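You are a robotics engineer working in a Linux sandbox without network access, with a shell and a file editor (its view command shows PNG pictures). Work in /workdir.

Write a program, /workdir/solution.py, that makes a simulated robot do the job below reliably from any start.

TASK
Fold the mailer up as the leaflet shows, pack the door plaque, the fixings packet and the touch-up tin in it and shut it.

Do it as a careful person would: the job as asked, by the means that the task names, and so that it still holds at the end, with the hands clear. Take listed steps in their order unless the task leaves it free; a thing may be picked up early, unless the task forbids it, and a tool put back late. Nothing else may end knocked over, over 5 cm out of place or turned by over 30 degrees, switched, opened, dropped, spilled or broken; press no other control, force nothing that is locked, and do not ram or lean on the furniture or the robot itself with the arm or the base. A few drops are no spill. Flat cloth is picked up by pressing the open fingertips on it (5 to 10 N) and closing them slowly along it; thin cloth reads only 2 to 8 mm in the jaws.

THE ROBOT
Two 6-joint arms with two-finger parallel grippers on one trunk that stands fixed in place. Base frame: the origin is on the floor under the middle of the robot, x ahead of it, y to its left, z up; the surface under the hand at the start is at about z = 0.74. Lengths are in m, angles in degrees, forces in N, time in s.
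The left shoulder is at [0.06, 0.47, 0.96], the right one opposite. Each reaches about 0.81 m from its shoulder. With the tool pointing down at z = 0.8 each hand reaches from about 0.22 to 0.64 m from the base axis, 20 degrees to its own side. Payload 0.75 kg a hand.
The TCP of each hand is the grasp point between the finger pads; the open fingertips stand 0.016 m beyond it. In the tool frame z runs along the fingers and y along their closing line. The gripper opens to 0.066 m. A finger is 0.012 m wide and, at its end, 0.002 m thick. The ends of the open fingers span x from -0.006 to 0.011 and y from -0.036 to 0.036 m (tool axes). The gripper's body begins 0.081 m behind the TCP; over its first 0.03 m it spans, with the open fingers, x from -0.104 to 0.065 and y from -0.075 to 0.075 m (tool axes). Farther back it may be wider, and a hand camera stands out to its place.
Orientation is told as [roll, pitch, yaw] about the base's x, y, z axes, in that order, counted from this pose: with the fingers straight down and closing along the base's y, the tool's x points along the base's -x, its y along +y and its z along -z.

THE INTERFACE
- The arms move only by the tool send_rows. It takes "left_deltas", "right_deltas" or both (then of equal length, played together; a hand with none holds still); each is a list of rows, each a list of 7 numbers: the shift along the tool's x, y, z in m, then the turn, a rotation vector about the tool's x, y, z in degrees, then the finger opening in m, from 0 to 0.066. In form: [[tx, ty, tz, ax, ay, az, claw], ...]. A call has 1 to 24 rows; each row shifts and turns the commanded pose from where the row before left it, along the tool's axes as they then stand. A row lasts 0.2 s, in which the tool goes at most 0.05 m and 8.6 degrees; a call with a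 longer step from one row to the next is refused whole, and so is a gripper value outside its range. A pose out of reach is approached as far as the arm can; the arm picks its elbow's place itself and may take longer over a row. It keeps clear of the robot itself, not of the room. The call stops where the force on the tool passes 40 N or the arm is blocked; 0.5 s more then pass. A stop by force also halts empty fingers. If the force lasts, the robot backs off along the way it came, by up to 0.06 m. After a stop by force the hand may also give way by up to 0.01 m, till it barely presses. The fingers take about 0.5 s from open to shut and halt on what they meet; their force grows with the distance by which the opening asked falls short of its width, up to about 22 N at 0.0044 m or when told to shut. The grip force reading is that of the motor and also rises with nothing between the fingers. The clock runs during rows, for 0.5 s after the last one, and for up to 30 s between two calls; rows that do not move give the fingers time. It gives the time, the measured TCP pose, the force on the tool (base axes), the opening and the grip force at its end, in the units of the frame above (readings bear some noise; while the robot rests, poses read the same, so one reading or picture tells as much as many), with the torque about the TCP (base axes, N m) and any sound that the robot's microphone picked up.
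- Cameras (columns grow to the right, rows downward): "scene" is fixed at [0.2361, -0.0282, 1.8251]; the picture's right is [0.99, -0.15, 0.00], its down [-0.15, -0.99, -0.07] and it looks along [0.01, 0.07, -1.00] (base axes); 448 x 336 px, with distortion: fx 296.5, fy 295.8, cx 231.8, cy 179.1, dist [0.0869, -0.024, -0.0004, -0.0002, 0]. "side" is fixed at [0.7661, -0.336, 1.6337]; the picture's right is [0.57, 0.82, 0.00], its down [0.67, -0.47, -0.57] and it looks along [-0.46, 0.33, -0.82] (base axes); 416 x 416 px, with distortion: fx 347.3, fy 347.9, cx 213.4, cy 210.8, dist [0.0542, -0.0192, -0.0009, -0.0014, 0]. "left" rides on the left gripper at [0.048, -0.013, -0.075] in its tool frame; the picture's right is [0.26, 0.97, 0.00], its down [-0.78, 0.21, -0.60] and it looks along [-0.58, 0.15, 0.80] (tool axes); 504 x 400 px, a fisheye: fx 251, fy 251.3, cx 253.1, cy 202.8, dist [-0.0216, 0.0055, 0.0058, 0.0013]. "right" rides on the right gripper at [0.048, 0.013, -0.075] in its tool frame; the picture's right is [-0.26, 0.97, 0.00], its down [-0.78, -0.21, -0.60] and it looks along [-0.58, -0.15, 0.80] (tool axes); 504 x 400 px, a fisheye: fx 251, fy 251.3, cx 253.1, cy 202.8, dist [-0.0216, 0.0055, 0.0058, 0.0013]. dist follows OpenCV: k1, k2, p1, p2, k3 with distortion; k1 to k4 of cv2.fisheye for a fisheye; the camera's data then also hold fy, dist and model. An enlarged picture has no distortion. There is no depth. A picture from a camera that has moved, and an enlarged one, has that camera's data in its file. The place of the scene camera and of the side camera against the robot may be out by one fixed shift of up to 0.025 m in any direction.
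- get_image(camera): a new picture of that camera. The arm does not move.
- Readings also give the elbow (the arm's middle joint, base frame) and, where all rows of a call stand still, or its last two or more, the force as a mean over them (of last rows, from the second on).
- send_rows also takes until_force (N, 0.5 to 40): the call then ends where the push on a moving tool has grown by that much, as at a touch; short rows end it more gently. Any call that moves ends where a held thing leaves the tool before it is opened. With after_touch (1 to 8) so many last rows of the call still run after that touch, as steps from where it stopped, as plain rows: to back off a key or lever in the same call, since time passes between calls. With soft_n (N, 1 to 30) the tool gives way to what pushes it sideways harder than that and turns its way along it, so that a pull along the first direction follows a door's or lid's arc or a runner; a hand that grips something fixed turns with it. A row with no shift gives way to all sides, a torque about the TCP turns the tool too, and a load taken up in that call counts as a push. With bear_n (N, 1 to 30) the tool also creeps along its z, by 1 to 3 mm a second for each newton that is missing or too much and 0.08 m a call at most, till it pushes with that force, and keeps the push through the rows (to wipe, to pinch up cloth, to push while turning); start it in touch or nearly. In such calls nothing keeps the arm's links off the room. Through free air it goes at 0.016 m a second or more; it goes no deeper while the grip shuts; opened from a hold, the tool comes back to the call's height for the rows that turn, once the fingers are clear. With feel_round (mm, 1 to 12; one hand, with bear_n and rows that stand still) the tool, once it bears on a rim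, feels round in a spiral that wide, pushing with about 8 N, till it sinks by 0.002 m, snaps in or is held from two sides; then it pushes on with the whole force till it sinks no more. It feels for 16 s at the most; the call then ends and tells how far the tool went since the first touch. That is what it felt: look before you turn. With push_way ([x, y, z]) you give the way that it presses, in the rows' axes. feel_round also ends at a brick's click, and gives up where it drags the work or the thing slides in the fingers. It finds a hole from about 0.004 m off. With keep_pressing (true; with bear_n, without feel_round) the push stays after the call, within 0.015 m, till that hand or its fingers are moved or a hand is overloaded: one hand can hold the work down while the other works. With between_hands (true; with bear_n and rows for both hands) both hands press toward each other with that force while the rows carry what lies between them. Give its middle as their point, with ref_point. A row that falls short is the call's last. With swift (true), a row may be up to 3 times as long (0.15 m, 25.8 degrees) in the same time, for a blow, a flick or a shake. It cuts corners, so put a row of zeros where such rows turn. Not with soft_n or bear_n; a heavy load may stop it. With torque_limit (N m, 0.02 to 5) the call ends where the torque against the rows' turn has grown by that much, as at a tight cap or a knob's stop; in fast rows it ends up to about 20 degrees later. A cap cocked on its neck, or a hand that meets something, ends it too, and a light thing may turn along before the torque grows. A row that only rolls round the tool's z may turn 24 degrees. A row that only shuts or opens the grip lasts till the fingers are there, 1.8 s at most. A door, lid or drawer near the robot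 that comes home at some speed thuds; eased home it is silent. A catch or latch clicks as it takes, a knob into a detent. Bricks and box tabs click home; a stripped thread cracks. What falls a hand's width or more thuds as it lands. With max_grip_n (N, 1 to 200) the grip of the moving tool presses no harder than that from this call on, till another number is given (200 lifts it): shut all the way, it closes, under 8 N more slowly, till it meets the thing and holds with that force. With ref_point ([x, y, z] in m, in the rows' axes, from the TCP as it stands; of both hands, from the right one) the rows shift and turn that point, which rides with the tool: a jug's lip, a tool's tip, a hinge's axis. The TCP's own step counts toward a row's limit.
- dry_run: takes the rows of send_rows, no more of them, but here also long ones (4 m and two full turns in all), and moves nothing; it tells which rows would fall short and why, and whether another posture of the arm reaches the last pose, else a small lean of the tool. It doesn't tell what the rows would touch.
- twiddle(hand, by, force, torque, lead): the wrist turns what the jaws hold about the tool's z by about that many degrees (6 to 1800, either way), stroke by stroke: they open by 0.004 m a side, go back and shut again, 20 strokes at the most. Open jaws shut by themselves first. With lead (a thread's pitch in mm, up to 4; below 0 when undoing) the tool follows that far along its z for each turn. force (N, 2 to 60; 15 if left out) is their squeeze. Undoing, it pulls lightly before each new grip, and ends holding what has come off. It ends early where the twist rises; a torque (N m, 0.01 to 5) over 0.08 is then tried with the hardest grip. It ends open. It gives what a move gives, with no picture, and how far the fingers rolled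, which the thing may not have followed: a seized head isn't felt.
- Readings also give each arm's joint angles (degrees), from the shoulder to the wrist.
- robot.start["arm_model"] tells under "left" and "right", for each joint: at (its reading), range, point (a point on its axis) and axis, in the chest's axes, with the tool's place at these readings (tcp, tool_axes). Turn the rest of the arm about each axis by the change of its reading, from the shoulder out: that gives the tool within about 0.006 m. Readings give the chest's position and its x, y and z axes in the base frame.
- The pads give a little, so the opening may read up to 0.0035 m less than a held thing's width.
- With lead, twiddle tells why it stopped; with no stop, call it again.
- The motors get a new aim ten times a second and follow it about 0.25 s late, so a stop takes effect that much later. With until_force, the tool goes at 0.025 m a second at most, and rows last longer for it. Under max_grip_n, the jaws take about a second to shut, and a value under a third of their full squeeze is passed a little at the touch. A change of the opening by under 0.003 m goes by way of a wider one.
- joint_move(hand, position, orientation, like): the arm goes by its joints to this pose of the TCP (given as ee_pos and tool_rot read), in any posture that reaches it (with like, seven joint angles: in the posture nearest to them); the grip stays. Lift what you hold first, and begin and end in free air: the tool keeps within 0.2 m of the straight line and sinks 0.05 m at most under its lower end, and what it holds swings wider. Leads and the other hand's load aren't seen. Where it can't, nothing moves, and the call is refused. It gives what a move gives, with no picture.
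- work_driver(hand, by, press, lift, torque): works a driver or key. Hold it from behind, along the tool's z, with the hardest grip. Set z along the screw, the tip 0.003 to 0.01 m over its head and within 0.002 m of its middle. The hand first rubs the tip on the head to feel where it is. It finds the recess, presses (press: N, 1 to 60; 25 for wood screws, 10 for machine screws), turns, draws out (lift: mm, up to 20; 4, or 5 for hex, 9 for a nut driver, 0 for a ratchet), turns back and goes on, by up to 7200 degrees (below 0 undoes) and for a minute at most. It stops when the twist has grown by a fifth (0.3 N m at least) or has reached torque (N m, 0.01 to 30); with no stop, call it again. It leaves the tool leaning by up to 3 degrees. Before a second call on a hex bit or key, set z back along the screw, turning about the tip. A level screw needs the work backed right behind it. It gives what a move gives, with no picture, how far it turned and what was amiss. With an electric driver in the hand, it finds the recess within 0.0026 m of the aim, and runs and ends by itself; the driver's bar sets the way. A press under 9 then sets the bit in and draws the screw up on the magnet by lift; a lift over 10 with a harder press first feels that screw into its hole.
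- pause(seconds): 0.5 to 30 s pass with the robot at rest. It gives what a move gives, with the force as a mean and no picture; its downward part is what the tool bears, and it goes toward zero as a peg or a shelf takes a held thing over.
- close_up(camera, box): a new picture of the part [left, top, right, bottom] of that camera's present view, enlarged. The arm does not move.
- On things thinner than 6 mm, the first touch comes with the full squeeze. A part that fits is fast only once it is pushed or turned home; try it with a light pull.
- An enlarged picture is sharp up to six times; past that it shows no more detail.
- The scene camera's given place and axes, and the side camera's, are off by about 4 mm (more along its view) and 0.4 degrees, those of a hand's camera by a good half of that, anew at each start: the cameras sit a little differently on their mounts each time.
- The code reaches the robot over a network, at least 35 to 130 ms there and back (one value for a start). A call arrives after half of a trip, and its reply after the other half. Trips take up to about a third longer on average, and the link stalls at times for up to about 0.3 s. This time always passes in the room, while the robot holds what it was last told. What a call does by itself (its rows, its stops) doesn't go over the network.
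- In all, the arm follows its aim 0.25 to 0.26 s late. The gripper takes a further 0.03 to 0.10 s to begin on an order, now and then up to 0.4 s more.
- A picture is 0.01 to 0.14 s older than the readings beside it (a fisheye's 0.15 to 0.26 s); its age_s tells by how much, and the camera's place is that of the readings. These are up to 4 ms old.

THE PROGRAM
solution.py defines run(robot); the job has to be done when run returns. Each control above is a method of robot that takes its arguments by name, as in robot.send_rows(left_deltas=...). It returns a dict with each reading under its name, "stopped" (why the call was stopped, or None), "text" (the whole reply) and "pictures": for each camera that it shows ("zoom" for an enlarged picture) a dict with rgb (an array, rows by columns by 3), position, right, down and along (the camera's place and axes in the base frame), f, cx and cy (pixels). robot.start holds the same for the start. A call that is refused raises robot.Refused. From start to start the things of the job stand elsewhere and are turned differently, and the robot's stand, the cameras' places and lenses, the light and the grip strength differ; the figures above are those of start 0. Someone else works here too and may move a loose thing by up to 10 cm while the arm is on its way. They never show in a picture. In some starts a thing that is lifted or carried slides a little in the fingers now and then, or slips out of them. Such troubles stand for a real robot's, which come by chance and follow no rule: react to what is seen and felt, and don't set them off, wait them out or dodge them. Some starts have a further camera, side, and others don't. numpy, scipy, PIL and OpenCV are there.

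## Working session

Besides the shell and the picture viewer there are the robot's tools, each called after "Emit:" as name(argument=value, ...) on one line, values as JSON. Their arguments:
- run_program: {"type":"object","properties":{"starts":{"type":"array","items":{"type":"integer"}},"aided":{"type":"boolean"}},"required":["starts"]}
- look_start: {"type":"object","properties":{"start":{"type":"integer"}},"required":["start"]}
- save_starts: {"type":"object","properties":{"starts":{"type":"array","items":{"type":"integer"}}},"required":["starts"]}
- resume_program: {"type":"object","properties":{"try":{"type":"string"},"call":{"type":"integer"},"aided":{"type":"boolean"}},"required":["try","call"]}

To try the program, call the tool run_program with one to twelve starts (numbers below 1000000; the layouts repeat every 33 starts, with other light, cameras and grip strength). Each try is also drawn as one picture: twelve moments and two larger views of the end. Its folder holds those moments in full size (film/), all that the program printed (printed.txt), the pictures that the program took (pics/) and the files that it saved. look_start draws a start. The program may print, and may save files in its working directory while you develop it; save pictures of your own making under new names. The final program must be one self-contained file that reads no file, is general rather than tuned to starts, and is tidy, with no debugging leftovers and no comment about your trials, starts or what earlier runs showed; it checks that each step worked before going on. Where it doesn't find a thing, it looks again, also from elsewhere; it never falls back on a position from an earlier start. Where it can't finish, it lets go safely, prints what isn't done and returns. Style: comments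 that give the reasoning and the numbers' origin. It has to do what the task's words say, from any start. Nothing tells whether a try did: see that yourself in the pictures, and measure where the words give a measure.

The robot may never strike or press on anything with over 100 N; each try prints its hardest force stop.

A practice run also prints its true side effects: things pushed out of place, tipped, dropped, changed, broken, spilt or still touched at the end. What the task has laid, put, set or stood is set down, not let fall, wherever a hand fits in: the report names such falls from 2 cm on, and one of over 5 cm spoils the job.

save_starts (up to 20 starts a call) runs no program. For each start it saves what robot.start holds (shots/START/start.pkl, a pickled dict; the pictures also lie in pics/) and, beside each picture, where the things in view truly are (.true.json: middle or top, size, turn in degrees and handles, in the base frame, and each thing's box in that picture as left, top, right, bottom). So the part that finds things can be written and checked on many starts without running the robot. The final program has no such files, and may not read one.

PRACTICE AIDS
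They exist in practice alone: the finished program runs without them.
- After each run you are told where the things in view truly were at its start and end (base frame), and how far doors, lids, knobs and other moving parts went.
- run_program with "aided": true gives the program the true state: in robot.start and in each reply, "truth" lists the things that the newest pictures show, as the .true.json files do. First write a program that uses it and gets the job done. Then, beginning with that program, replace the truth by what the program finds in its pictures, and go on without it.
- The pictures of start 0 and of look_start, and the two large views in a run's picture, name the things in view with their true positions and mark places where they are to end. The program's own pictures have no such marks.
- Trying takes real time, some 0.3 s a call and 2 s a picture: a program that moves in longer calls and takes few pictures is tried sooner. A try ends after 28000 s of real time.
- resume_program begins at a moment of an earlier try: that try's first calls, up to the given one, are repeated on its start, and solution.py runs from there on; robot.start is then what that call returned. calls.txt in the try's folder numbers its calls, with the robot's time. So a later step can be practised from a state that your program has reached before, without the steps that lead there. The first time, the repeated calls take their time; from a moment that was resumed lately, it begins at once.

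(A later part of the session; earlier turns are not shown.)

```bash
cd /workdir; cat src/p4_poses.py; cat dv.py
```

```text
# ------------------------------------------------------- hand poses, all in the mailer's own frame
# The leans and contact points were chosen with a model of the gripper so that its body clears the
# card, the table, the robot's stand and the other hand, and the wrist stays away from its straight pose.

# Spring of each crease in N m per radian, from the force it takes to bend it.
WALL, EAR, SIDE_WALL, INNER_WALL, LID, TUCK, WING = 0.48, 0.16, 0.29, 0.27, 0.44, 0.42, 0.26
# The outermost corners of the gripper's body in the tool's frame: rail, camera and motor.
GRIPPER = np.array([(x, s * y, z) for s in (1, -1) for x, y, z in
                    ((20, 73, -72), (-20, 73, -72), (65, 27, -64), (-104, 23, -84), (-104, 23, -135))]) / 1000
UPRIGHT = 84        # the ears let the front and back wall lean out to this angle


def moment(spring, angle, most=0.0):
    """What holds a crease at an angle, in N mm. It keeps 0.58 of the most that it was bent beyond 5 degrees."""
    return 1000 * max(0.0, spring * np.radians(angle - 0.58 * (max(most, angle, 5) - 5)))


def way(tip, z, y, grip=0.0, finger=0, push=(0, 0, 0)):
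    """The waypoint that puts a fingertip (+1 or -1 along y; 0 between them) at `tip`. The grip is in mm."""
    R = frame(z, y)
    return Way(np.array(tip, float) - R @ (1000 * TIP + [0, finger * grip / 2, 0]), R, grip / 1000, np.array(push, float))


def leaning(lean, azimuth, roll=0):
    """Tool z and y of a hand that leans toward an azimuth. With no roll it closes across the lean, camera up."""
    z = -np.array([sin(lean) * cos(azimuth), sin(lean) * sin(azimuth), cos(lean)])
    return z, turn(z, roll) @ [sin(azimuth), -cos(azimuth), 0]


def shifted(w, *by):
    return w._replace(p=w.p + by, push=np.zeros(3))


def pushing(w, force):
    return w._replace(push=np.array(force, float))


def shut(w):
    return w._replace(grip=0.0)


def swung(w, axis, degrees, about):
    Q = turn(axis, degrees)
    return w._replace(p=about + Q @ (w.p - about), R=Q @ w.R)


def drag_tip(hand, Y, z, force=0):
    """Shut fingers on a flat side wall."""
    s = SIDE[hand]
    return way((110 * s, Y, z), leaning(15, 90 - 90 * s)[0], -EX, push=(0, 0, -force))


def floor_tip(z, force=0):
    """The left hand pins the floor next to the back wall's crease."""
    return way((54, 38, z), leaning(30, 215)[0], (-0.6, 0.8, 0), push=(0, 0, -force))


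def lid_tip(z, force=0):
    """The left hand pins the lid, in line with the push on the right wing."""
    return way((-50, 176, z), *leaning(30, 215), push=(0, 0, -force))


def wing_end(wing, gap, dig=0, up=0, z=None):
    """A right fingertip `gap` off the outer edge of the right wing; it pushes `dig` N into that edge."""
    Q = turn(-EY, wing)
    tip = Q @ [55.3 + gap, 0, -1] + [82, 179, 1.5]
    tip[2] = tip[2] if z is None else z
    return way(tip, leaning(10, 0)[0], -EX, 40, -1, Q @ [-dig, 0, up])


def wing_edge(back, gap, lean, up=0, z=None, depth=-1):
    """A right fingertip `gap` off the slanting rear edge of that wing, as the back crease stands at `back`."""
    Q, outward = turn(EX, back), unit([0.348, 0.937, 0])
    tip = Q @ (np.array([110, 152.6, depth]) + gap * outward) + [0, 54, 1.5]
    tip[2] = tip[2] if z is None else z
    return way(tip, leaning(lean, 69.6)[0], -outward, 40, -1, up * Q[:, 2])


def back_fork(back, X=75, r=56, depth=-1.5, grip=36, load=0):
    """The right hand's lower finger under the back wall's right corner, r from its crease."""
    Q = turn(EX, back)
    swing, rise = np.interp(back, [20, 62], [27, 35]), np.interp(back, [15, 28, 40, 50, 62], [25, 20, 10, 3, -2])
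    z = -Q @ [cos(swing) * cos(rise), sin(swing) * cos(rise), sin(rise)]
    return way(Q @ [X, r, depth] + [0, 54, 1.5], z, -Q[:, 2], grip, 1, Q[:, 2] * load * moment(WALL, back, 45) / r)


def back_pinch(back, down=0, pitch=0):
    """The same fingers shut on that corner; the floor is tipped up by `pitch` about the front crease."""
    w = shifted(shut(back_fork(back, grip=3)), 0, 108 * (cos(pitch) - 1), 108 * sin(pitch))
    return pushing(w, (0, 0, -down))


def front_tip(z, force=0):
    """The left hand pins the flat front wall."""
    return way((-25, -91, z), *leaning(29, 186, 35), push=(0, 0, -force))


def front_finger(front, most=0, gap=0):
    """The left hand's near finger behind the front wall; `most` is its largest angle, on the way back."""
    t = np.interp(max(front, most - 25), [40, 110, 155], [0, 0.35, 1])
    pitch = 8 + 16 * t
    Q, face = turn(EX, pitch) @ turn(EY, -5 - 17 * t), pitch + 6       # a finger's inner face slants by 6 degrees
    along, normal = np.array([0, -cos(front), sin(front)]), np.array([0, sin(front), cos(front)])
    if front < 90 - face:       # the wall's edge slides on the finger's face, 11 mm from its end
        tip = 65 * along - 1.5 * normal + [0, 11 * sin(face) - gap, -11 * cos(face)]
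    else:                       # the fingertip slides on the wall
        tip = 54 * along - (2 + gap) * normal
    friction = 0 if most else np.interp(front, [40, 70, 110, 130], [0, 0.4, 0.4, 0])
    force = (gap == 0) * moment(WALL, front, max(most, 60)) / 54 * (normal - friction * along)
    return way(tip + [25, -54, 1.5], -Q[:, 2], Q[:, 1], np.interp(max(front, most), [45, 120], [66, 30]), -1, force)


class Flap:
    """An ear or wing on its crease, for a hand that comes from the side with one finger to push it.

    The other finger ends up behind the wall that carries the flap, so the last of the bend is a pinch.
    """

    def __init__(self, hand, hinge, along, inward, swing, rise, finger, spring, height, levers, free_wall=False):
        self.out, self.hinge, self.along, self.inward = SIDE[hand] * EX, hinge, along, inward
        self.z = inward * sin(rise) - (self.out * cos(swing) + along * sin(swing)) * cos(rise)
        self.finger, self.spring, self.height, self.levers, self.free_wall = finger, spring, height, levers, free_wall

    def at(self, out, higher, inward, grip, push=(0, 0, 0)):
        tip = self.hinge + out * self.out + (self.height + higher) * self.along + inward * self.inward
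        return way(tip, self.z, self.finger * self.inward, grip, self.finger, push)

    def climb(self, angle):
        """A free wall would tip inward, and the flap's lower edge would catch on the floor. The finger climbs
        during the stroke, so that its friction carries the flap."""
        return self.free_wall * np.interp(angle, [-10, 130], [-14, 4])

    def bent(self, angle, load=1.0):
        """`load` is the share of the flap's spring that the finger must give toward the inside; 0 on the way back."""
        r = np.interp(angle, [100, 140], self.levers)
        out, inward = r * cos(angle) + 1.5 * sin(angle), r * sin(angle) - 1.5 * cos(angle)
        force = moment(self.spring, angle) / r * np.interp(angle, [100, 130, 150], [1, 0.6, 0.6]) * (load > 0)
        return self.at(out, self.climb(angle if load else 130), inward - self.free_wall * np.interp(angle, [90, 130], [0, 3]),
                       np.interp(angle, [100, 135], [self.levers[0] + 16.5, inward + 2]),
                       force * (load * max(cos(angle), 0) * self.inward - sin(angle) * self.out))


def ear_flap(hand, wall, angle):
    s = 1 if wall == "back" else -1
    along, inward = np.array([0, s * cos(angle), sin(angle)]), np.array([0, -s * sin(angle), cos(angle)])
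    swing, rise = (29, -5) if wall == "back" else (40, -9)
    free = (hand, wall) == ("left", "front")        # the other hand or the finished left side holds the others' walls
    return Flap(hand, np.array([SIDE[hand] * 89.9, 54 * s, 1.5]), along, inward, swing, rise, SIDE[hand] * s, EAR, 30,
                (35, 32) if free else (39, 27.5), free)


def lid_axes(lid, back=UPRIGHT):
    """The lid's crease, and the directions along the lid and out of its inner face."""
    a = back + lid
    return np.array([0, 54 + 65 * cos(back), 1.5 + 65 * sin(back)]), np.array([0, cos(a), sin(a)]), np.array([0, -sin(a), cos(a)])


def wing_flap(hand, lid):
    hinge, along, inward = lid_axes(lid)
    return Flap(hand, hinge + 82 * SIDE[hand] * EX, along, inward, 25, -5, -SIDE[hand], WING, 60, (42, 30.5))


def side_finger(hand, X, z, lean, grip, Y, forward=0, push=(0, 0)):
    """The inner finger's tip on a hand's own side; X, lean and push[0] count outward."""
    s = SIDE[hand]
    Q = turn(EY, s * lean) @ turn(EX, forward)
    return way((s * X, Y, z), -Q[:, 2], -Q[:, 0], grip, s, (s * push[0], 0, push[1]))


def side_chain(outer, rolled, r):
    """A point r along the outside of the inner wall (X, z), and the force there that holds all three creases.

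    The two creases of the narrow top share the angle `rolled` evenly.
    """
    d = np.array([[cos(a), sin(a)] for a in (outer, outer + rolled / 2, outer + rolled)])
    first = np.array([93.3, 1.5])
    last = first + 65 * d[0] + 6.9 * d[1]
    p = last + r * d[2] + 1.5 * np.array([d[2, 1], -d[2, 0]])
    levers = [[-(p - c)[1], (p - c)[0]] for c in (first, last)]
    return p, np.linalg.lstsq(levers, [moment(SIDE_WALL, outer), moment(INNER_WALL, rolled / 2)], rcond=0.15)[0]


def side_push(hand, outer, rolled, lean, grip, Y, forward=0):
    """The finger lifts the side wall: first with its 26 degree outer face under the edge, then with its tip."""
    face = 116 - lean
    if outer + rolled < face:
        edge, force = side_chain(outer, rolled, 65)
        tip = edge - [32 * cos(face) + 1, 32 * sin(face)]
    else:
        tip, force = side_chain(outer, rolled, 33)
    return side_finger(hand, *tip, lean, grip, Y, forward, force)


def side_roll(hand, rolled, r, lean):
    """The inner finger rolls the inner wall down while the outer finger backs the upright outer wall."""
    tip, force = side_chain(90, rolled, r)
    return side_finger(hand, *tip, lean, (95.3 - tip[0]) / cos(lean), -19, 17, (0, min(force[1], 0)))


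def side_pinch(hand, grip, down=0, z=30, Y=-6, forward=30, lean=0):
    """The fingers astride a rolled side wall, which is 9 mm thick."""
    gap = max(grip, 9)
    return side_finger(hand, 90.3 - gap / 2, z, lean, gap, Y, forward, (0, -down))._replace(grip=grip / 1000)


def tuck_fork(lid, tuck, grip=20, lead=0, off=0, load=0):
    """The right hand's fingers astride the tuck's right edge, turned ahead of it by `lead`."""
    hinge, along, inward = lid_axes(lid)
    z = -(cos(85) * EZ + sin(85) * EX)
    tip = hinge + 104.7 * along + 24 * lid_axes(lid + tuck)[1] + 58 * EX - off * z
    return way(tip, z, -lid_axes(lid + tuck + lead)[2], grip, 0, -load * inward)


def inside_tip(z, force=0):
    """The right hand pins the floor of the folded mailer, with its camera between the wings."""
    Q = turn(EX, 14) @ turn(EY, 10)
    return way((12, -2, z), -Q[:, 2], -Q[:, 0], push=(0, 0, -force))


def over_lid(lid, radius):
    """The left hand astride the tuck, its far fingertip in the lid's plane and `radius` from the lid's crease."""
    (hinge, along, _), Q = lid_axes(lid), turn(EX, 4) @ turn(EY, -44)
    return way(hinge + radius * along + 3 * EZ, -Q[:, 2], Q[:, 1], 66, 1)


def closing_hand(tip, pitch, grip, lean, push):
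    """The left hand over the lid with its near fingertip at `tip`."""
    Q = turn(EX, pitch) @ turn(EY, -lean)
    return way(tip, -Q[:, 2], Q[:, 1], grip, -1, push)


def on_tuck(lid, tuck, pitch, grip, lean, load=1.0, gap=0, extra=0):
    """That fingertip 47 mm along the tuck, with the force that holds both the tuck's and the lid's crease."""
    (hinge, along, _), (_, onward, inward) = lid_axes(lid), lid_axes(lid + tuck)
    levers = [[-v[2], v[1]] for v in (47 * onward, 104.7 * along + 47 * onward)]
    force = np.linalg.solve(levers, [moment(TUCK, tuck, 82.6), moment(LID, max(lid, 12))])
    w = closing_hand(hinge + 20 * EX + 104.7 * along + 47 * onward - (2 + gap) * inward, pitch, grip, lean, load * np.r_[0, force] + extra)
    corner = 4.7 * w.R[:, 0] * np.sign(w.R[:, 0] @ inward)      # the lower corner of the fingertip touches
    return w._replace(p=w.p - corner)


def backstop(gap, X=28):
    """The right hand's shut fingers behind the back wall."""
    return way((X, 66 + gap, 56), *leaning(55, 24))


def grasp(lean, cant, z, grip):
    """In an item's own frame: fingers across its width, their ends z above its foot + 6 mm."""
    Q = turn(EX, cant) @ turn(EY, lean)
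    return way((0, 0, 6 + z), -Q[:, 2], Q[:, 1], grip)
"""development wrapper: logs estimates against the truth, saves pictures and checkpoints"""
import sys,os,glob,pickle,time,traceback,inspect; sys.path.insert(0,'/workdir')
import prog
from prog import *
np.set_printoptions(precision=1,suppress=True,linewidth=220)
NAME={'front wall':'front','back wall':'back','lid':'lid','tuck flap':'tuck'}
for h in HANDS:
    for a,b in(('outer wall','outer'),('wall top','top'),('inner wall','inner'),('back ear','back ear'),('front ear','front ear'),('lid wing','wing')): NAME[f'{h} {a}']=f'{h} {b}'
def short(k): return k if ' ' not in k else k[0].upper()+''.join(w[0] for w in k.split()[1:])
LOC=pickle.load(open('/workdir/cache/loc.pkl','rb'))
OLD={'front':'front','back':'back','lid':'lid','tuck':'tuck'}
for h,n in(('left','L'),('right','R')):
    for a,b in(('outer','outer'),('top','top'),('inner','inner'),('back ear','earB'),('front ear','earF'),('wing','wing')): OLD[f'{h} {a}']=b+n
def tang(T): return {NAME[n[7:]]:t['now'] for n,t in T.items() if 'now' in t}
def tplace(T,last):
    now=tang(T); F=folded(dict(last,**now)); A,W=[],[]
    if 'mailer' in T: A.append([0,0]); W.append(T['mailer']['centre'][:2])
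    for n,t in T.items():
        if 'now' not in t: continue
        k=NAME[n[7:]]; j=k; ok=True
        while PANELS[j].parent: ok&=j in now; j=PANELS[j].parent
        if ok:
            for p,w in zip(LOC[OLD[k]],(t['centre'],t['pivot'])): A.append((F[k][0]@p+F[k][1])[:2]); W.append(w[:2])
    if not A or (len(A)<=3 and 'mailer' not in T): return None
    A=np.array(A)/1000; W=np.array(W); a,w=A-A.mean(0),W-W.mean(0)
    yaw=np.arctan2(np.sum(a[:,0]*w[:,1]-a[:,1]*w[:,0]),np.sum(a*w)) if len(A)>3 else np.radians(T['mailer']['yaw'])
    return Place(*(W.mean(0)-rot([0,0,yaw])[:2,:2]@A.mean(0)),yaw)
class Spy:
    def __init__(s,robot,n=0): s.__dict__.update(r=robot,n=n,start=robot.start,Refused=robot.Refused,T={},reply=None,wall={},now=0)
    def __getattr__(s,k):
        f=getattr(s.r,k)
        def g(**a):
            s.n+=1; t=time.time(); r=s.reply=f(**a); s.wall[k]=s.wall.get(k,0)+time.time()-t
            s.now=r.get('time',s.now)
            if k in('get_image','close_up'): s.T.update({t['name']:t for t in r.get('truth',[])})
            x=[l[:110] for l in r['text'].split('\n') if l.startswith(('stopped','heard')) or 'out of reach' in l]
            if x: print('   >>',where(),s.now,x)
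            s.live={t['name']:t for t in r.get('truth',[])}
            return r
        return g
def where():
    f=[x for x in inspect.stack(0) if x.filename.endswith('prog.py') and x.function not in('move','travel','send','go_on','<lambda>','<listcomp>','look','view','picture','look_widely','bent_to','expect')]
    return f'{f[0].function}:{f[0].lineno}' if f else ''
def pack_cam(c): return dict(c,rgb=cv2.imencode('.png',c['rgb'])[1])
def unpack_cam(c): return dict(c,rgb=cv2.imdecode(c['rgb'],1))
VERBOSE={}
_take=Body.take
def take(b,reply):
    _take(b,reply); j=VERBOSE.get('job'); w=where()
    if j and any(w.startswith(k) for k in VERBOSE['in']):
        o=f'    {w} {reply["time"]:.0f}s'
        for h,a in b.arm.items():
            if h[0].upper() in VERBOSE['hands']:
                p,g=j.place.own(a.pose),j.place.own(a.goal); f=VERBOSE['finger']
                tip=p.p+p.R@(1000*TIP+[0,f*p.grip*500,0])
                o+=f' {h[0].upper()}{np.round(tip,1)} e{ints(p.p-g.p)} g{p.grip*1000:.1f} F{ints(np.array(reply[h+"_wrist_force"])@j.place.R)}'
        now=tang(b.robot.live); m=b.robot.live.get('mailer',{})
        print(o,' '.join(f'{short(k)}={v:g}' for k,v in now.items() if short(k) in VERBOSE['keys']),f't{m["tilt"]}' if m.get('tilt') else '',(ints(np.array(m['centre'][:2])*1000)+str(m['yaw'])) if m else '')
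    return reply
Body.take=take
class Dev(Job):
    use_truth=False; count=0; gauge=None; last={}; keep=True
    def picture(s,name,around=None):
        c=Job.picture(s,name,around); s.pics=getattr(s,'pics',[])[-3:]+[(name,pack_cam(c))]; return c
    def truth(s):
        T=s.robot.T; s.last=dict(s.last,**tang(T)); p=tplace(T,s.last)
        if p is None: return None
        if s.gauge is None: return p
        a,b=s.gauge; return Place(*b.point(a.local(p.origin))[:2],p.yaw+b.yaw-a.yaw)
    def record(s,kind,prior,n):
        s.count+=1; p=s.truth(); now=tang(s.robot.T); o=f'#{s.count} {where()} {s.robot.now:.0f}s'
        if p:
            o+=f' moved{ints(np.r_[prior[0].local(p.origin)[:2],np.degrees(p.yaw-prior[0].yaw)])} err{np.r_[p.local(s.place.origin)[:2],np.degrees(s.place.yaw-p.yaw)]}'
            t=s.robot.T.get('mailer',{}).get('tilt'); o+=f' TILT{t}' if t else ''
            ch=prior[2] or {}
            o+=' '+' '.join(f'{short(k)}={v:.0f}({s.angle.get(k,0)-v:+.0f})' for k,v in now.items() if k in ch or abs(s.angle.get(k,0)-v)>5 or abs(v-prior[1].get(k,0))>5)
            if s.keep: pickle.dump(dict(kind=kind,where=where(),prior=prior,pics=s.pics[-n:],place=p,angles=dict(s.last),now=now,tilt=t,white=getattr(s,'white',None),arms={h:(a.q,a.opening,a.pose) for h,a in s.arm.items()}),open(f'look{s.count:03d}.pkl','wb'))
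            if s.use_truth and s.gauge:
                s.place=p; s.angle=dict(s.angle,**{k:v for k,v in now.items() if k in s.angle})
        else:
            o+=f' at{ints(s.place.xyr*[1000,1000,57.3])} '+' '.join(f'{short(k)}={s.angle[k]:.0f}' for k in prior[2] or {})
            if s.keep: pickle.dump(dict(kind=kind,where=where(),prior=prior,pics=s.pics[-n:],place=s.place,angles=dict(s.angle),now={},tilt=0,white=getattr(s,'white',None)),open(f'look{s.count:03d}.pkl','wb'))
        print(o,f'sh{s.share:.2f}')
    def look(s,changed=None,**k):
        s.robot.T.clear(); prior=(s.place,dict(s.angle),changed,k); Job.look(s,changed,**k); s.record('look',prior,len(k.get('cameras','abc')))
    def look_widely(s,*a):
        s.robot.T.clear(); prior=(s.place,dict(s.angle),None,a); r=Job.look_widely(s,*a); s.record('wide',prior,1); return r
    def calibrate(s):
        ok=Job.calibrate(s); s.gauge=None; p=s.truth()
        if ok:
            print('misfit',np.array(s.misfit),'gauge',p and (s.place.xyr-p.xyr)*[1000,1000,57.3],'scene',s.fixed['scene'][1]*np.repeat([57.3,1000],3))
            for h,a in s.arm.items(): print(' ',h,np.degrees(a.errors[:6]),a.errors[6:9]*1e3)
            s.gauge=p and (p,s.place)
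        return ok
    def spot_item(s,item,views,*a):
        r=Job.spot_item(s,item,views,*a); t=s.robot.T.get(item.name); e=''; s.count+=1; p=None
        if t and s.gauge:
            g,b=s.gauge; p=Place(*b.point(g.local(np.array(t['centre'])))[:2],np.radians(t['yaw'])+b.yaw-g.yaw)
            if r[0]: e=(r[0].xyr-p.xyr)*[1000,1000,57.3]; e[2]=(e[2]+90)%180-90 if item.length>46 else 0
        if s.keep: pickle.dump(dict(kind='item',item=item,args=a,pics=s.pics[-1:],place=s.place,angles=dict(s.angle),truth=p,white=getattr(s,'white',None)),open(f'item{s.count:03d}.pkl','wb'))
        print(f'#{s.count}',item.name[-6:],s.pics[-1][0],r[0] and ints(r[0].xyr*[1000,1000,57.3]),f'{r[1]:.2f}',e); return r
def ints(v): return str(np.round(v).astype(int).tolist()).replace(' ','')
def save(j,name):
    spy=j.robot; j.robot=j.body.robot=None; pickle.dump((j,spy.n,spy.start),open(f'ck_{name}.pkl','wb')); j.robot=j.body.robot=spy; print(f'== {name} {spy.n}')
def whites(resume):
    if not resume: return {}
    d=[pickle.load(open(f,'rb')) for f in sorted(glob.glob('/workdir/runs/%s*/look*.pkl'%resume))]; d=[x for x in d if x['kind']=='look'][0]
    return {n:View(unpack_cam(c),d['place'],d['angles'],(0,0)).white for n,c in d['pics'] if n in HANDS}
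def play(robot,first=None,last=None,resume=None,use_truth=False,verbose='',hands='LR',finger=0,keys='',patch=None):
    names=[n for n,_ in STEPS]; out=sys.stdout; sys.stdout=open('log.txt','w',1); end='ok'
    if resume:
        j,n,start=pickle.load(open(glob.glob('/workdir/runs/%s*/ck_%s.pkl'%(resume if isinstance(resume,str) else '%03d_'%resume,first))[0],'rb')); j.robot=j.body.robot=Spy(robot,n); j.robot.start=start; names=names[names.index(first)+1:]
    else: j=Dev(Spy(robot))
    j.white=getattr(j,'white',None) or whites(resume); j.carrying=getattr(j,'carrying',None); j.body.just_moved=True
    j.use_truth=use_truth; t=time.time(); VERBOSE.update({'job':j,'in':verbose.split(),'hands':hands,'finger':finger,'keys':keys.split()})
    if patch: sys.stdout=out; return patch(j)
    try:
        for n in names:
            getattr(j,n)(); save(j,n)
            if n==last: break
    except Exception as e:
        end=f'FAILED in {n}: {e!r}'; print('FAILED',repr(e)); print(''.join(traceback.format_tb(e.__traceback__)[1:5]))
        for c in('scene',)+HANDS: j.picture(c,j.surroundings(.08))
    print('wall',round(time.time()-t),{k:round(v) for k,v in j.robot.wall.items()})

    sys.stdout=out; print(end)
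```

```bash
cd /workdir; sed -n 1,330p src/p5_job.py
```

```text
# ----------------------------------------------------------------------------------- the job

class Job:
    # Where the mailer is worked on (x, y, yaw in degrees). The flat blank must stay short of the leaflet
    # (x > 0.6) and the hands that come from the front must stay off the robot's stand (x < 0.2).
    FLAT_SPOT, WALL_SPOT, RIGHT_SPOT = (0.30, -0.025, -110), (0.395, 0.01, -97), (0.385, 0, -85)
    LID_SPOT, PACK_SPOT = (0.365, 0, -90), (0.345, 0, -90)
    # What the card and the low parts of the hands sweep there (x from, to, y from, to), and spots outside of it.
    WORK_AREAS = ((0.1, 0.62, -0.30, 0.27), (0.32, 0.44, -0.385, 0), (0.40, 0.52, 0, 0.385))
    ASIDE = {"left": np.array([(0.30, 0.36)]),
             "right": np.array([(0.50, -0.36), (0.39, -0.44), (0.27, -0.38), (0.52, -0.46), (0.28, -0.47)])}

    def __init__(self, robot):
        self.robot, self.body = robot, Body(robot)
        self.arm = self.body.arm
        self.fixed = {name: (cam, np.zeros(6)) for name, cam in robot.start["pictures"].items() if name not in HANDS}
        self.place, self.angle = Place(0.33, 0, -np.pi / 2), {}
        self.items, self.white, self.carrying = {}, {}, None

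    # ---- moving, in the mailer's frame unless another place is given

    def move(self, ways, at=None, **options):
        self.body.move({h: [(at or self.place).world(w) for w in ws] for h, ws in ways.items()}, **options)

    def travel(self, ways, at=None, **options):
        self.body.travel({h: [(at or self.place).world(w) for w in ws] for h, ws in ways.items()}, **options)

    def held_at(self, hand):
        return self.place.own(self.arm[hand].goal)

    def towards(self, spot, w, step):
        """The waypoints that carry a hand's pose w along as the mailer goes to a spot."""
        goal = Place(*spot[:2], np.radians(spot[2]))
        ways = [p.world(w) for p in self.place.path(goal, step)]
        self.place = goal
        return [goal.own(w) for w in ways]

    def stand_back(self):
        """Both hands high and to the sides, where they hide nothing from the cameras above."""
        self.body.travel({h: [Way(np.array([0.27, -0.36 * s, 1.03]), turn(EZ, 35 * s) @ R_DOWN, MAX_OPEN)] for h, s in SIDE.items()})

    # ---- looking

    def hand_picture(self, hand):
        """A picture with the camera's data in the tool's frame. It is up to 0.26 s old, so the hand must have rested."""
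        if self.body.just_moved:
            time.sleep(0.3)
            self.body.just_moved = False
        return self.arm[hand].mounted(self.robot.get_image(camera=hand)["pictures"][hand])

    def picture(self, name, around=None):
        """A picture with its camera's true data; a fixed camera zooms in on the points `around`."""
        if name in HANDS:
            return self.arm[name].camera(self.hand_picture(name))
        self.body.just_moved = False
        cam, correction = self.fixed[name]
        if around is None:
            return nudged(self.robot.get_image(camera=name)["pictures"][name], correction)
        size = np.array(cam["rgb"].shape[1::-1])
        uv = project(nudged(cam, correction), around)
        half = size / 2 * np.clip(np.max(np.ptp(uv, axis=0) / size), 1 / 5, 1)
        middle = np.clip((uv.min(0) + uv.max(0)) / 2, half, size - half)
        box = [int(v) for v in (*(middle - half), *(middle + half))]
        return nudged(self.robot.close_up(camera=name, box=box)["pictures"]["zoom"], correction)

    def surroundings(self, margin):
        points = self.place.point(np.vstack(outlines(folded(self.angle))))
        return np.vstack([points + margin * d for d in (EX, -EX, EY, -EY)])

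    def view(self, name, around=None, white=None):
        doubt = (0.004, 0.0012) if name in HANDS else (0.0003, 0.0005)      # what calibration leaves, in rad and m
        return View(self.picture(name, around), self.place, self.angle, doubt, white)

    def look(self, changed=None, loose=0.005, sought=None):
        """Measure the mailer. `changed` gives the expected angle and its doubt for each hinge that has moved."""
        changed = changed or {}
        self.angle = dict(self.angle, **{k: angle for k, (angle, _) in changed.items()})
        views = [self.view(name, self.surroundings(0.03)) for name in ("scene", *HANDS)]
        self.place, self.angle, self.share = track(views, self.place, self.angle, {k: v[1] for k, v in changed.items()}, loose, sought)

    def bent_to(self, changed):
        """Look, and give the angle of the first of these hinges, wherever it may stand."""
        hinge = next(iter(changed))
        self.look(changed, sought=hinge)
        return self.angle[hinge]

    def look_widely(self, reach=0.12, degrees=28):
        """Find the mailer where nothing holds it: someone may have moved it."""
        for _ in range(2):
            view = self.view("scene", self.surroundings(reach))
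            place, _, self.share = track([view], search(view, self.place, self.angle, reach, degrees), self.angle, {}, 0.005)
            if self.share > (0.3 if self.angle else 0.5):       # edges inside the folded mailer are faint
                self.place = place
                return
            self.stand_back()
        raise Trouble("the mailer is not to be seen")

    def follow_mailer(self):
        """While no hand holds the folded mailer, make sure that it is still where it was."""
        before = self.place
        self.look_widely()
        if self.place.near(before, 0.006, 3):
            self.place = before         # all three cameras measured that, which is finer
        else:
            self.look()

    def expect(self, changed, low, high):
        angle = self.bent_to(changed)
        if not low <= angle <= high:
            raise Trouble(f"the {next(iter(changed))} crease stands at {angle:.0f} degrees, not {low} to {high}")

    # ---- calibration

    def survey(self):
        """Find the blank, and use it as the target that tells where the hands and the cameras truly are."""
        self.stand_back()
        self.look_widely(0.19, 44)
        for _ in range(3):
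            first = self.place
            if self.calibrate():
                return
            self.place = first
            self.stand_back()
            self.look_widely()
        raise Trouble("the hands' cameras could not be calibrated on the blank")

    def calibrate(self):
        before = {name: self.view(name, self.surroundings(0.04)) for name in self.fixed}
        first = blank = self.place
        sightings, pictures = {h: [] for h in HANDS}, {h: [] for h in HANDS}
        # X, Y, z, lean, its azimuth and the hand's turn: postures like those of the work, all well above the items.
        for X, Y, z, lean, azimuth, yaw in ((150, 40, 170, 0, 0, 0), (150, 110, 120, 15, 0, -35), (190, 60, 90, 35, 0, -85),
                                            (130, -10, 130, 25, -40, -60), (120, 150, 110, 20, 60, 10), (130, 60, 80, 15, 0, 30)):
            self.move({h: [way((s * X, Y, z), leaning(lean, azimuth)[0] * [s, 1, 1], (-cos(yaw), s * sin(yaw), 0), 66)]
                       for h, s in SIDE.items()}, at=Place(0.30, 0.2 * first.origin[1], -np.pi / 2), free=True)
            for h, arm in self.arm.items():
                mounted = self.hand_picture(h)
                pictures[h].append(mounted["rgb"])
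                view, about = View(arm.camera(mounted), blank, {}, (0.07, 0.015)), arm.pose.p
                found = locate_camera(view, blank, about)
                if found:
                    self.white.setdefault(h, view.white)        # for pictures that show no card
                    cam = carried(nudged(view.cam, found[0], about), blank.R.T, -blank.R.T @ blank.origin)
                    sightings[h].append(Sighting(arm.q, mounted, cam, blank.local(about) / 1000, weights(4 * found[1], 0.002, 0.0005)))
        self.look_widely()
        if not self.place.near(first, 0.004, 1.5) or min(map(len, sightings.values())) < 4:
            return False
        mounts = {}
        for h, arm in self.arm.items():     # the dark fingers stand out in the brightest of all the pictures
            x, H = locate_mount(dict(sightings[h][0].mounted, rgb=np.max(pictures[h], 0)), arm.opening)
            mounts[h] = (x, weights(6 * H, 0.0005, 0.0003))
        self.place, self.misfit = fit_arms(self.arm, sightings, mounts, blank)
        for name, view in before.items():
            view.doubt = np.repeat([0.005, 0.015], 3)
            found = locate_camera(view, self.place, view.cam["position"])
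            if found:
                self.fixed[name] = (self.fixed[name][0], found[0])
            elif name == "scene":
                return False
        return True

    # ---- the things to pack

    def spot_item(self, item, views, middle=(0.44, 0), reach=(0.28, 0.56)):
        mailer = [self.place.point(p) for p in outlines(folded(self.angle))]
        found = [find_item(view, item, middle, reach, mailer) for view in views]
        return max(filter(None, found), key=lambda f: f[1], default=(None, 0))

    def find_items(self, items):
        """Look for items all over the table, from one lookout after the other till each is plain to see."""
        best = {item: (None, 0) for item in items}
        for lookout in (None, (0.24, 0.16), (0.40, 0.28)):
            if lookout is None:
                self.stand_back()
            else:
                self.body.travel({h: [Way(np.array([lookout[0], -s * lookout[1], 1.05]), R_DOWN)] for h, s in SIDE.items()})
            for name in ("scene", *HANDS[::-1]):
                unsure = [item for item in items if best[item][1] < 0.55]
                if unsure:
                    view = self.view(name, white=self.white.get(name))
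                    for item in unsure:
                        best[item] = max(best[item], self.spot_item(item, [view]), key=lambda f: f[1])
            if min(score for _, score in best.values()) > 0.45:
                break
        for item, (at, _) in best.items():
            if at is None:
                raise Trouble(f"the {item.name} is not to be seen")
            self.items[item] = at

    def awkwardness(self, hand, w):
        """How badly a pose near the table suits the arm and its surroundings; 0 is easy, from 10 on unfit."""
        arm = self.arm[hand]
        q = arm.posture(w.p, w.R)
        if not arm.allows(q, 0.12) or not arm.allows(arm.solve(w.p + 0.07 * EZ, w.R, q), 0.05):
            return np.inf
        x, y, z = (w.p + GRIPPER @ w.R.T).T
        stand = np.maximum(x - 0.21, z - 0.85).min()
        leaflet = (x - 0.3 * (z - TABLE))[y > -0.25].max(initial=0) - 0.59
        elbow, wrist, roll = np.degrees(q[[2, 4, 5]])
        return (max(0, -stand) * 1000 + max(0, leaflet) * 300 + max(0, 55 - elbow) / 4 + max(0, 20 - wrist) / 2
                + max(0, abs(roll) - 120) / 15 + abs(roll) / 200)

    def choose_grasp(self, item, at, stances):
        """The easiest turn of the item's frame and (lean, cant) of the hand, with its awkwardness."""
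        turns = np.radians(np.arange(0, 360, 180 if item.length > item.width else 20))
        options = [(Place(*at.xyr[:2], at.yaw + t), stance) for t in turns for stance in stances]
        costs = [self.awkwardness(item.hand, p.world(grasp(*stance, 0, 66))) + abs(stance[0]) / 40 + abs(stance[1]) / 4 for p, stance in options]
        return (*options[int(np.argmin(costs))], min(costs))

    def holds(self, item):
        return abs(1000 * self.arm[item.hand].opening - item.width + 1.5) < 4.5

    def pick(self, item, stances):
        """Take an item and lift it 30 mm. Gives the stance, or None if none of them reaches it."""
        hand, wide = item.hand, min(item.width + 22, 66)
        for _ in range(6):
            at, stance, cost = self.choose_grasp(item, self.items[item], stances)
            if cost > 10:
                return None
            self.body.travel({hand: [self.raised(hand, TABLE + 0.12), at.world(grasp(*stance, 60, wide))]})
            seen, _ = self.spot_item(item, [self.view(hand, white=self.white[hand])], at.xyr[:2], (0.13, 0.13))
            if seen is None:
                self.find_items([item])
                continue
            self.items[item] = seen
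            twist = (seen.yaw - at.yaw + np.pi / 2) % np.pi - np.pi / 2 if item.length > item.width else 0
            seen = Place(*seen.xyr[:2], at.yaw + twist)
            if not seen.near(at, 0.02, 15):
                continue
            self.move({hand: [grasp(*stance, 24, wide)]}, at=seen, free=True)
            self.body.settle(hand)
            self.move({hand: [grasp(*stance, 0, wide), None]}, at=seen, step=0.01)
            if self.body.error(hand)[2] < 0.006:        # else a finger stands on the item
                self.move({hand: [grasp(*stance, 0, 0), None, None, None, grasp(*stance, 30, 0)]}, at=seen, step=0.015)
                if self.holds(item):
                    return stance
                self.move({hand: [grasp(*stance, 4, 0), grasp(*stance, 4, wide), None]}, at=seen)
            self.move({hand: [grasp(*stance, 60, wide)]}, at=seen)
        raise Trouble(f"the {item.name} could not be picked up")

    def raised(self, hand, z):
        goal = self.arm[hand].goal
        return Way(np.r_[goal.p[:2], max(goal.p[2], z)], goal.R)

    def set_down(self, item, stance, at, foot, rise):
        """Lower the held item till it stands `foot` mm above the table, let go and rise."""
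        loose = item.width + 7
        self.move({item.hand: [grasp(*stance, foot + 8, 0), grasp(*stance, foot, 0), None]}, at=at, step=0.012)
        self.move({item.hand: [grasp(*stance, foot, loose), None, None, None, grasp(*stance, foot + rise, loose)]}, at=at, step=0.02)

    def in_the_way(self, item):
        """Does the item lie where the blank, or a hand's body close to the table, will pass?"""
        outline = self.items[item].point(item_outline(item))
        goal = Place(*self.FLAT_SPOT[:2], np.radians(self.FLAT_SPOT[2]))
        blank = np.vstack([p.points for p in PANELS.values()])
        swept = np.vstack([p.point(blank) for p in self.place.path(goal, 0.02)])
        x, y, _ = outline.T
        return (np.linalg.norm(outline[:, None] - swept, axis=2).min() < 0.02
                or any(np.any((x0 < x) & (x < x1) & (y0 < y) & (y < y1)) for x0, x1, y0, y1 in self.WORK_AREAS))

    def set_aside(self, item):
        """Put an item on a free spot beside the work, turned so that it is easy to pack from there."""
        others = [p.origin[:2] for other, p in self.items.items() if other != item]
        spots = [spot for spot in self.ASIDE[item.hand] if all(np.linalg.norm(spot - p) > 0.095 for p in others)]
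        for _ in range(3):
            stance = self.pick(item, [(lean, cant) for lean in (0, -12, 12, -22, 22, -32) for cant in (0, -8, 8)])
            if stance is None:
                raise Trouble(f"the {item.name} is out of reach")
            options = [Place(*spot, yaw) for spot in spots[:2] for yaw in np.radians(np.arange(0, 360, 30))]
            at = min(options, key=lambda p: self.awkwardness(item.hand, p.world(grasp(*stance, 0, 66)))
                     + self.choose_grasp(item._replace(length=item.length + 1), p, [(item.lean, 0)])[2])
            self.travel({item.hand: [grasp(*stance, 30, 0)]}, at=at, straight=True)
            if self.holds(item):
                self.set_down(item, stance, at, 0, 70)
                self.items[item] = at
                return
            self.find_items([item])
        raise Trouble(f"the {item.name} keeps slipping out of the fingers")

    def clear_table(self):
        self.find_items(ITEMS)
        moved = [self.set_aside(item) for item in ITEMS if self.in_the_way(item)]
        if moved:
            self.body.travel({h: [self.raised(h, TABLE + 0.15)] for h in HANDS})
        self.body.travel({h: [self.place.world(drag_tip(h, 0, 130))] for h in HANDS})

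    def pack(self, item):
        hand, s, foot = item.hand, SIDE[item.hand], item.berth[2]

        def berth():
            return Place(*self.place.point(item.berth)[:2], self.place.yaw + np.radians(item.berth_turn))

        def beside(X, Y, z, grip=0):
            return shifted(self.place.own(berth().world(grasp(*stance, z, grip))), s * X, Y, 0)

        for _ in range(5):
            stance = self.pick(item, [(item.lean, 0)])
            if stance is None:
                self.set_aside(item)
                continue
            # It is carried low, and only lifted over the 68 mm wall at the last moment, well in front of the wing.
            self.travel({hand: [beside(230, -25, 30)]}, straight=True)
            self.follow_mailer()
            if self.holds(item):
                self.move({hand: [beside(185, -25, 82), beside(30, -25, 82), beside(0, 0, 76)]}, free=True)
                self.body.settle(hand)
            if self.holds(item):
                self.set_down(item, stance, berth(), foot, 76 - foot)
                self.move({hand: [beside(20, -25, 90, item.width + 7), beside(200, -25, 100, 66)]})
                del self.items[item]
                self.look()
                return
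            self.move({hand: [beside(230, -25, 100, 66)]})
            self.find_items([item])
        raise Trouble(f"the {item.name} keeps slipping out of the fingers")

    def pack_items(self):
        for item in ITEMS:
            self.pack(item)

    # ---- the flat blank and its back wall

    def drag_blank(self):
        """Slide the blank to its spot under two fingertips; they grip better than the table does."""
        goal = Place(*self.FLAT_SPOT[:2], np.radians(self.FLAT_SPOT[2]))
        for _ in range(6):
            if self.place.near(goal, 0.01, 3):
                return
```

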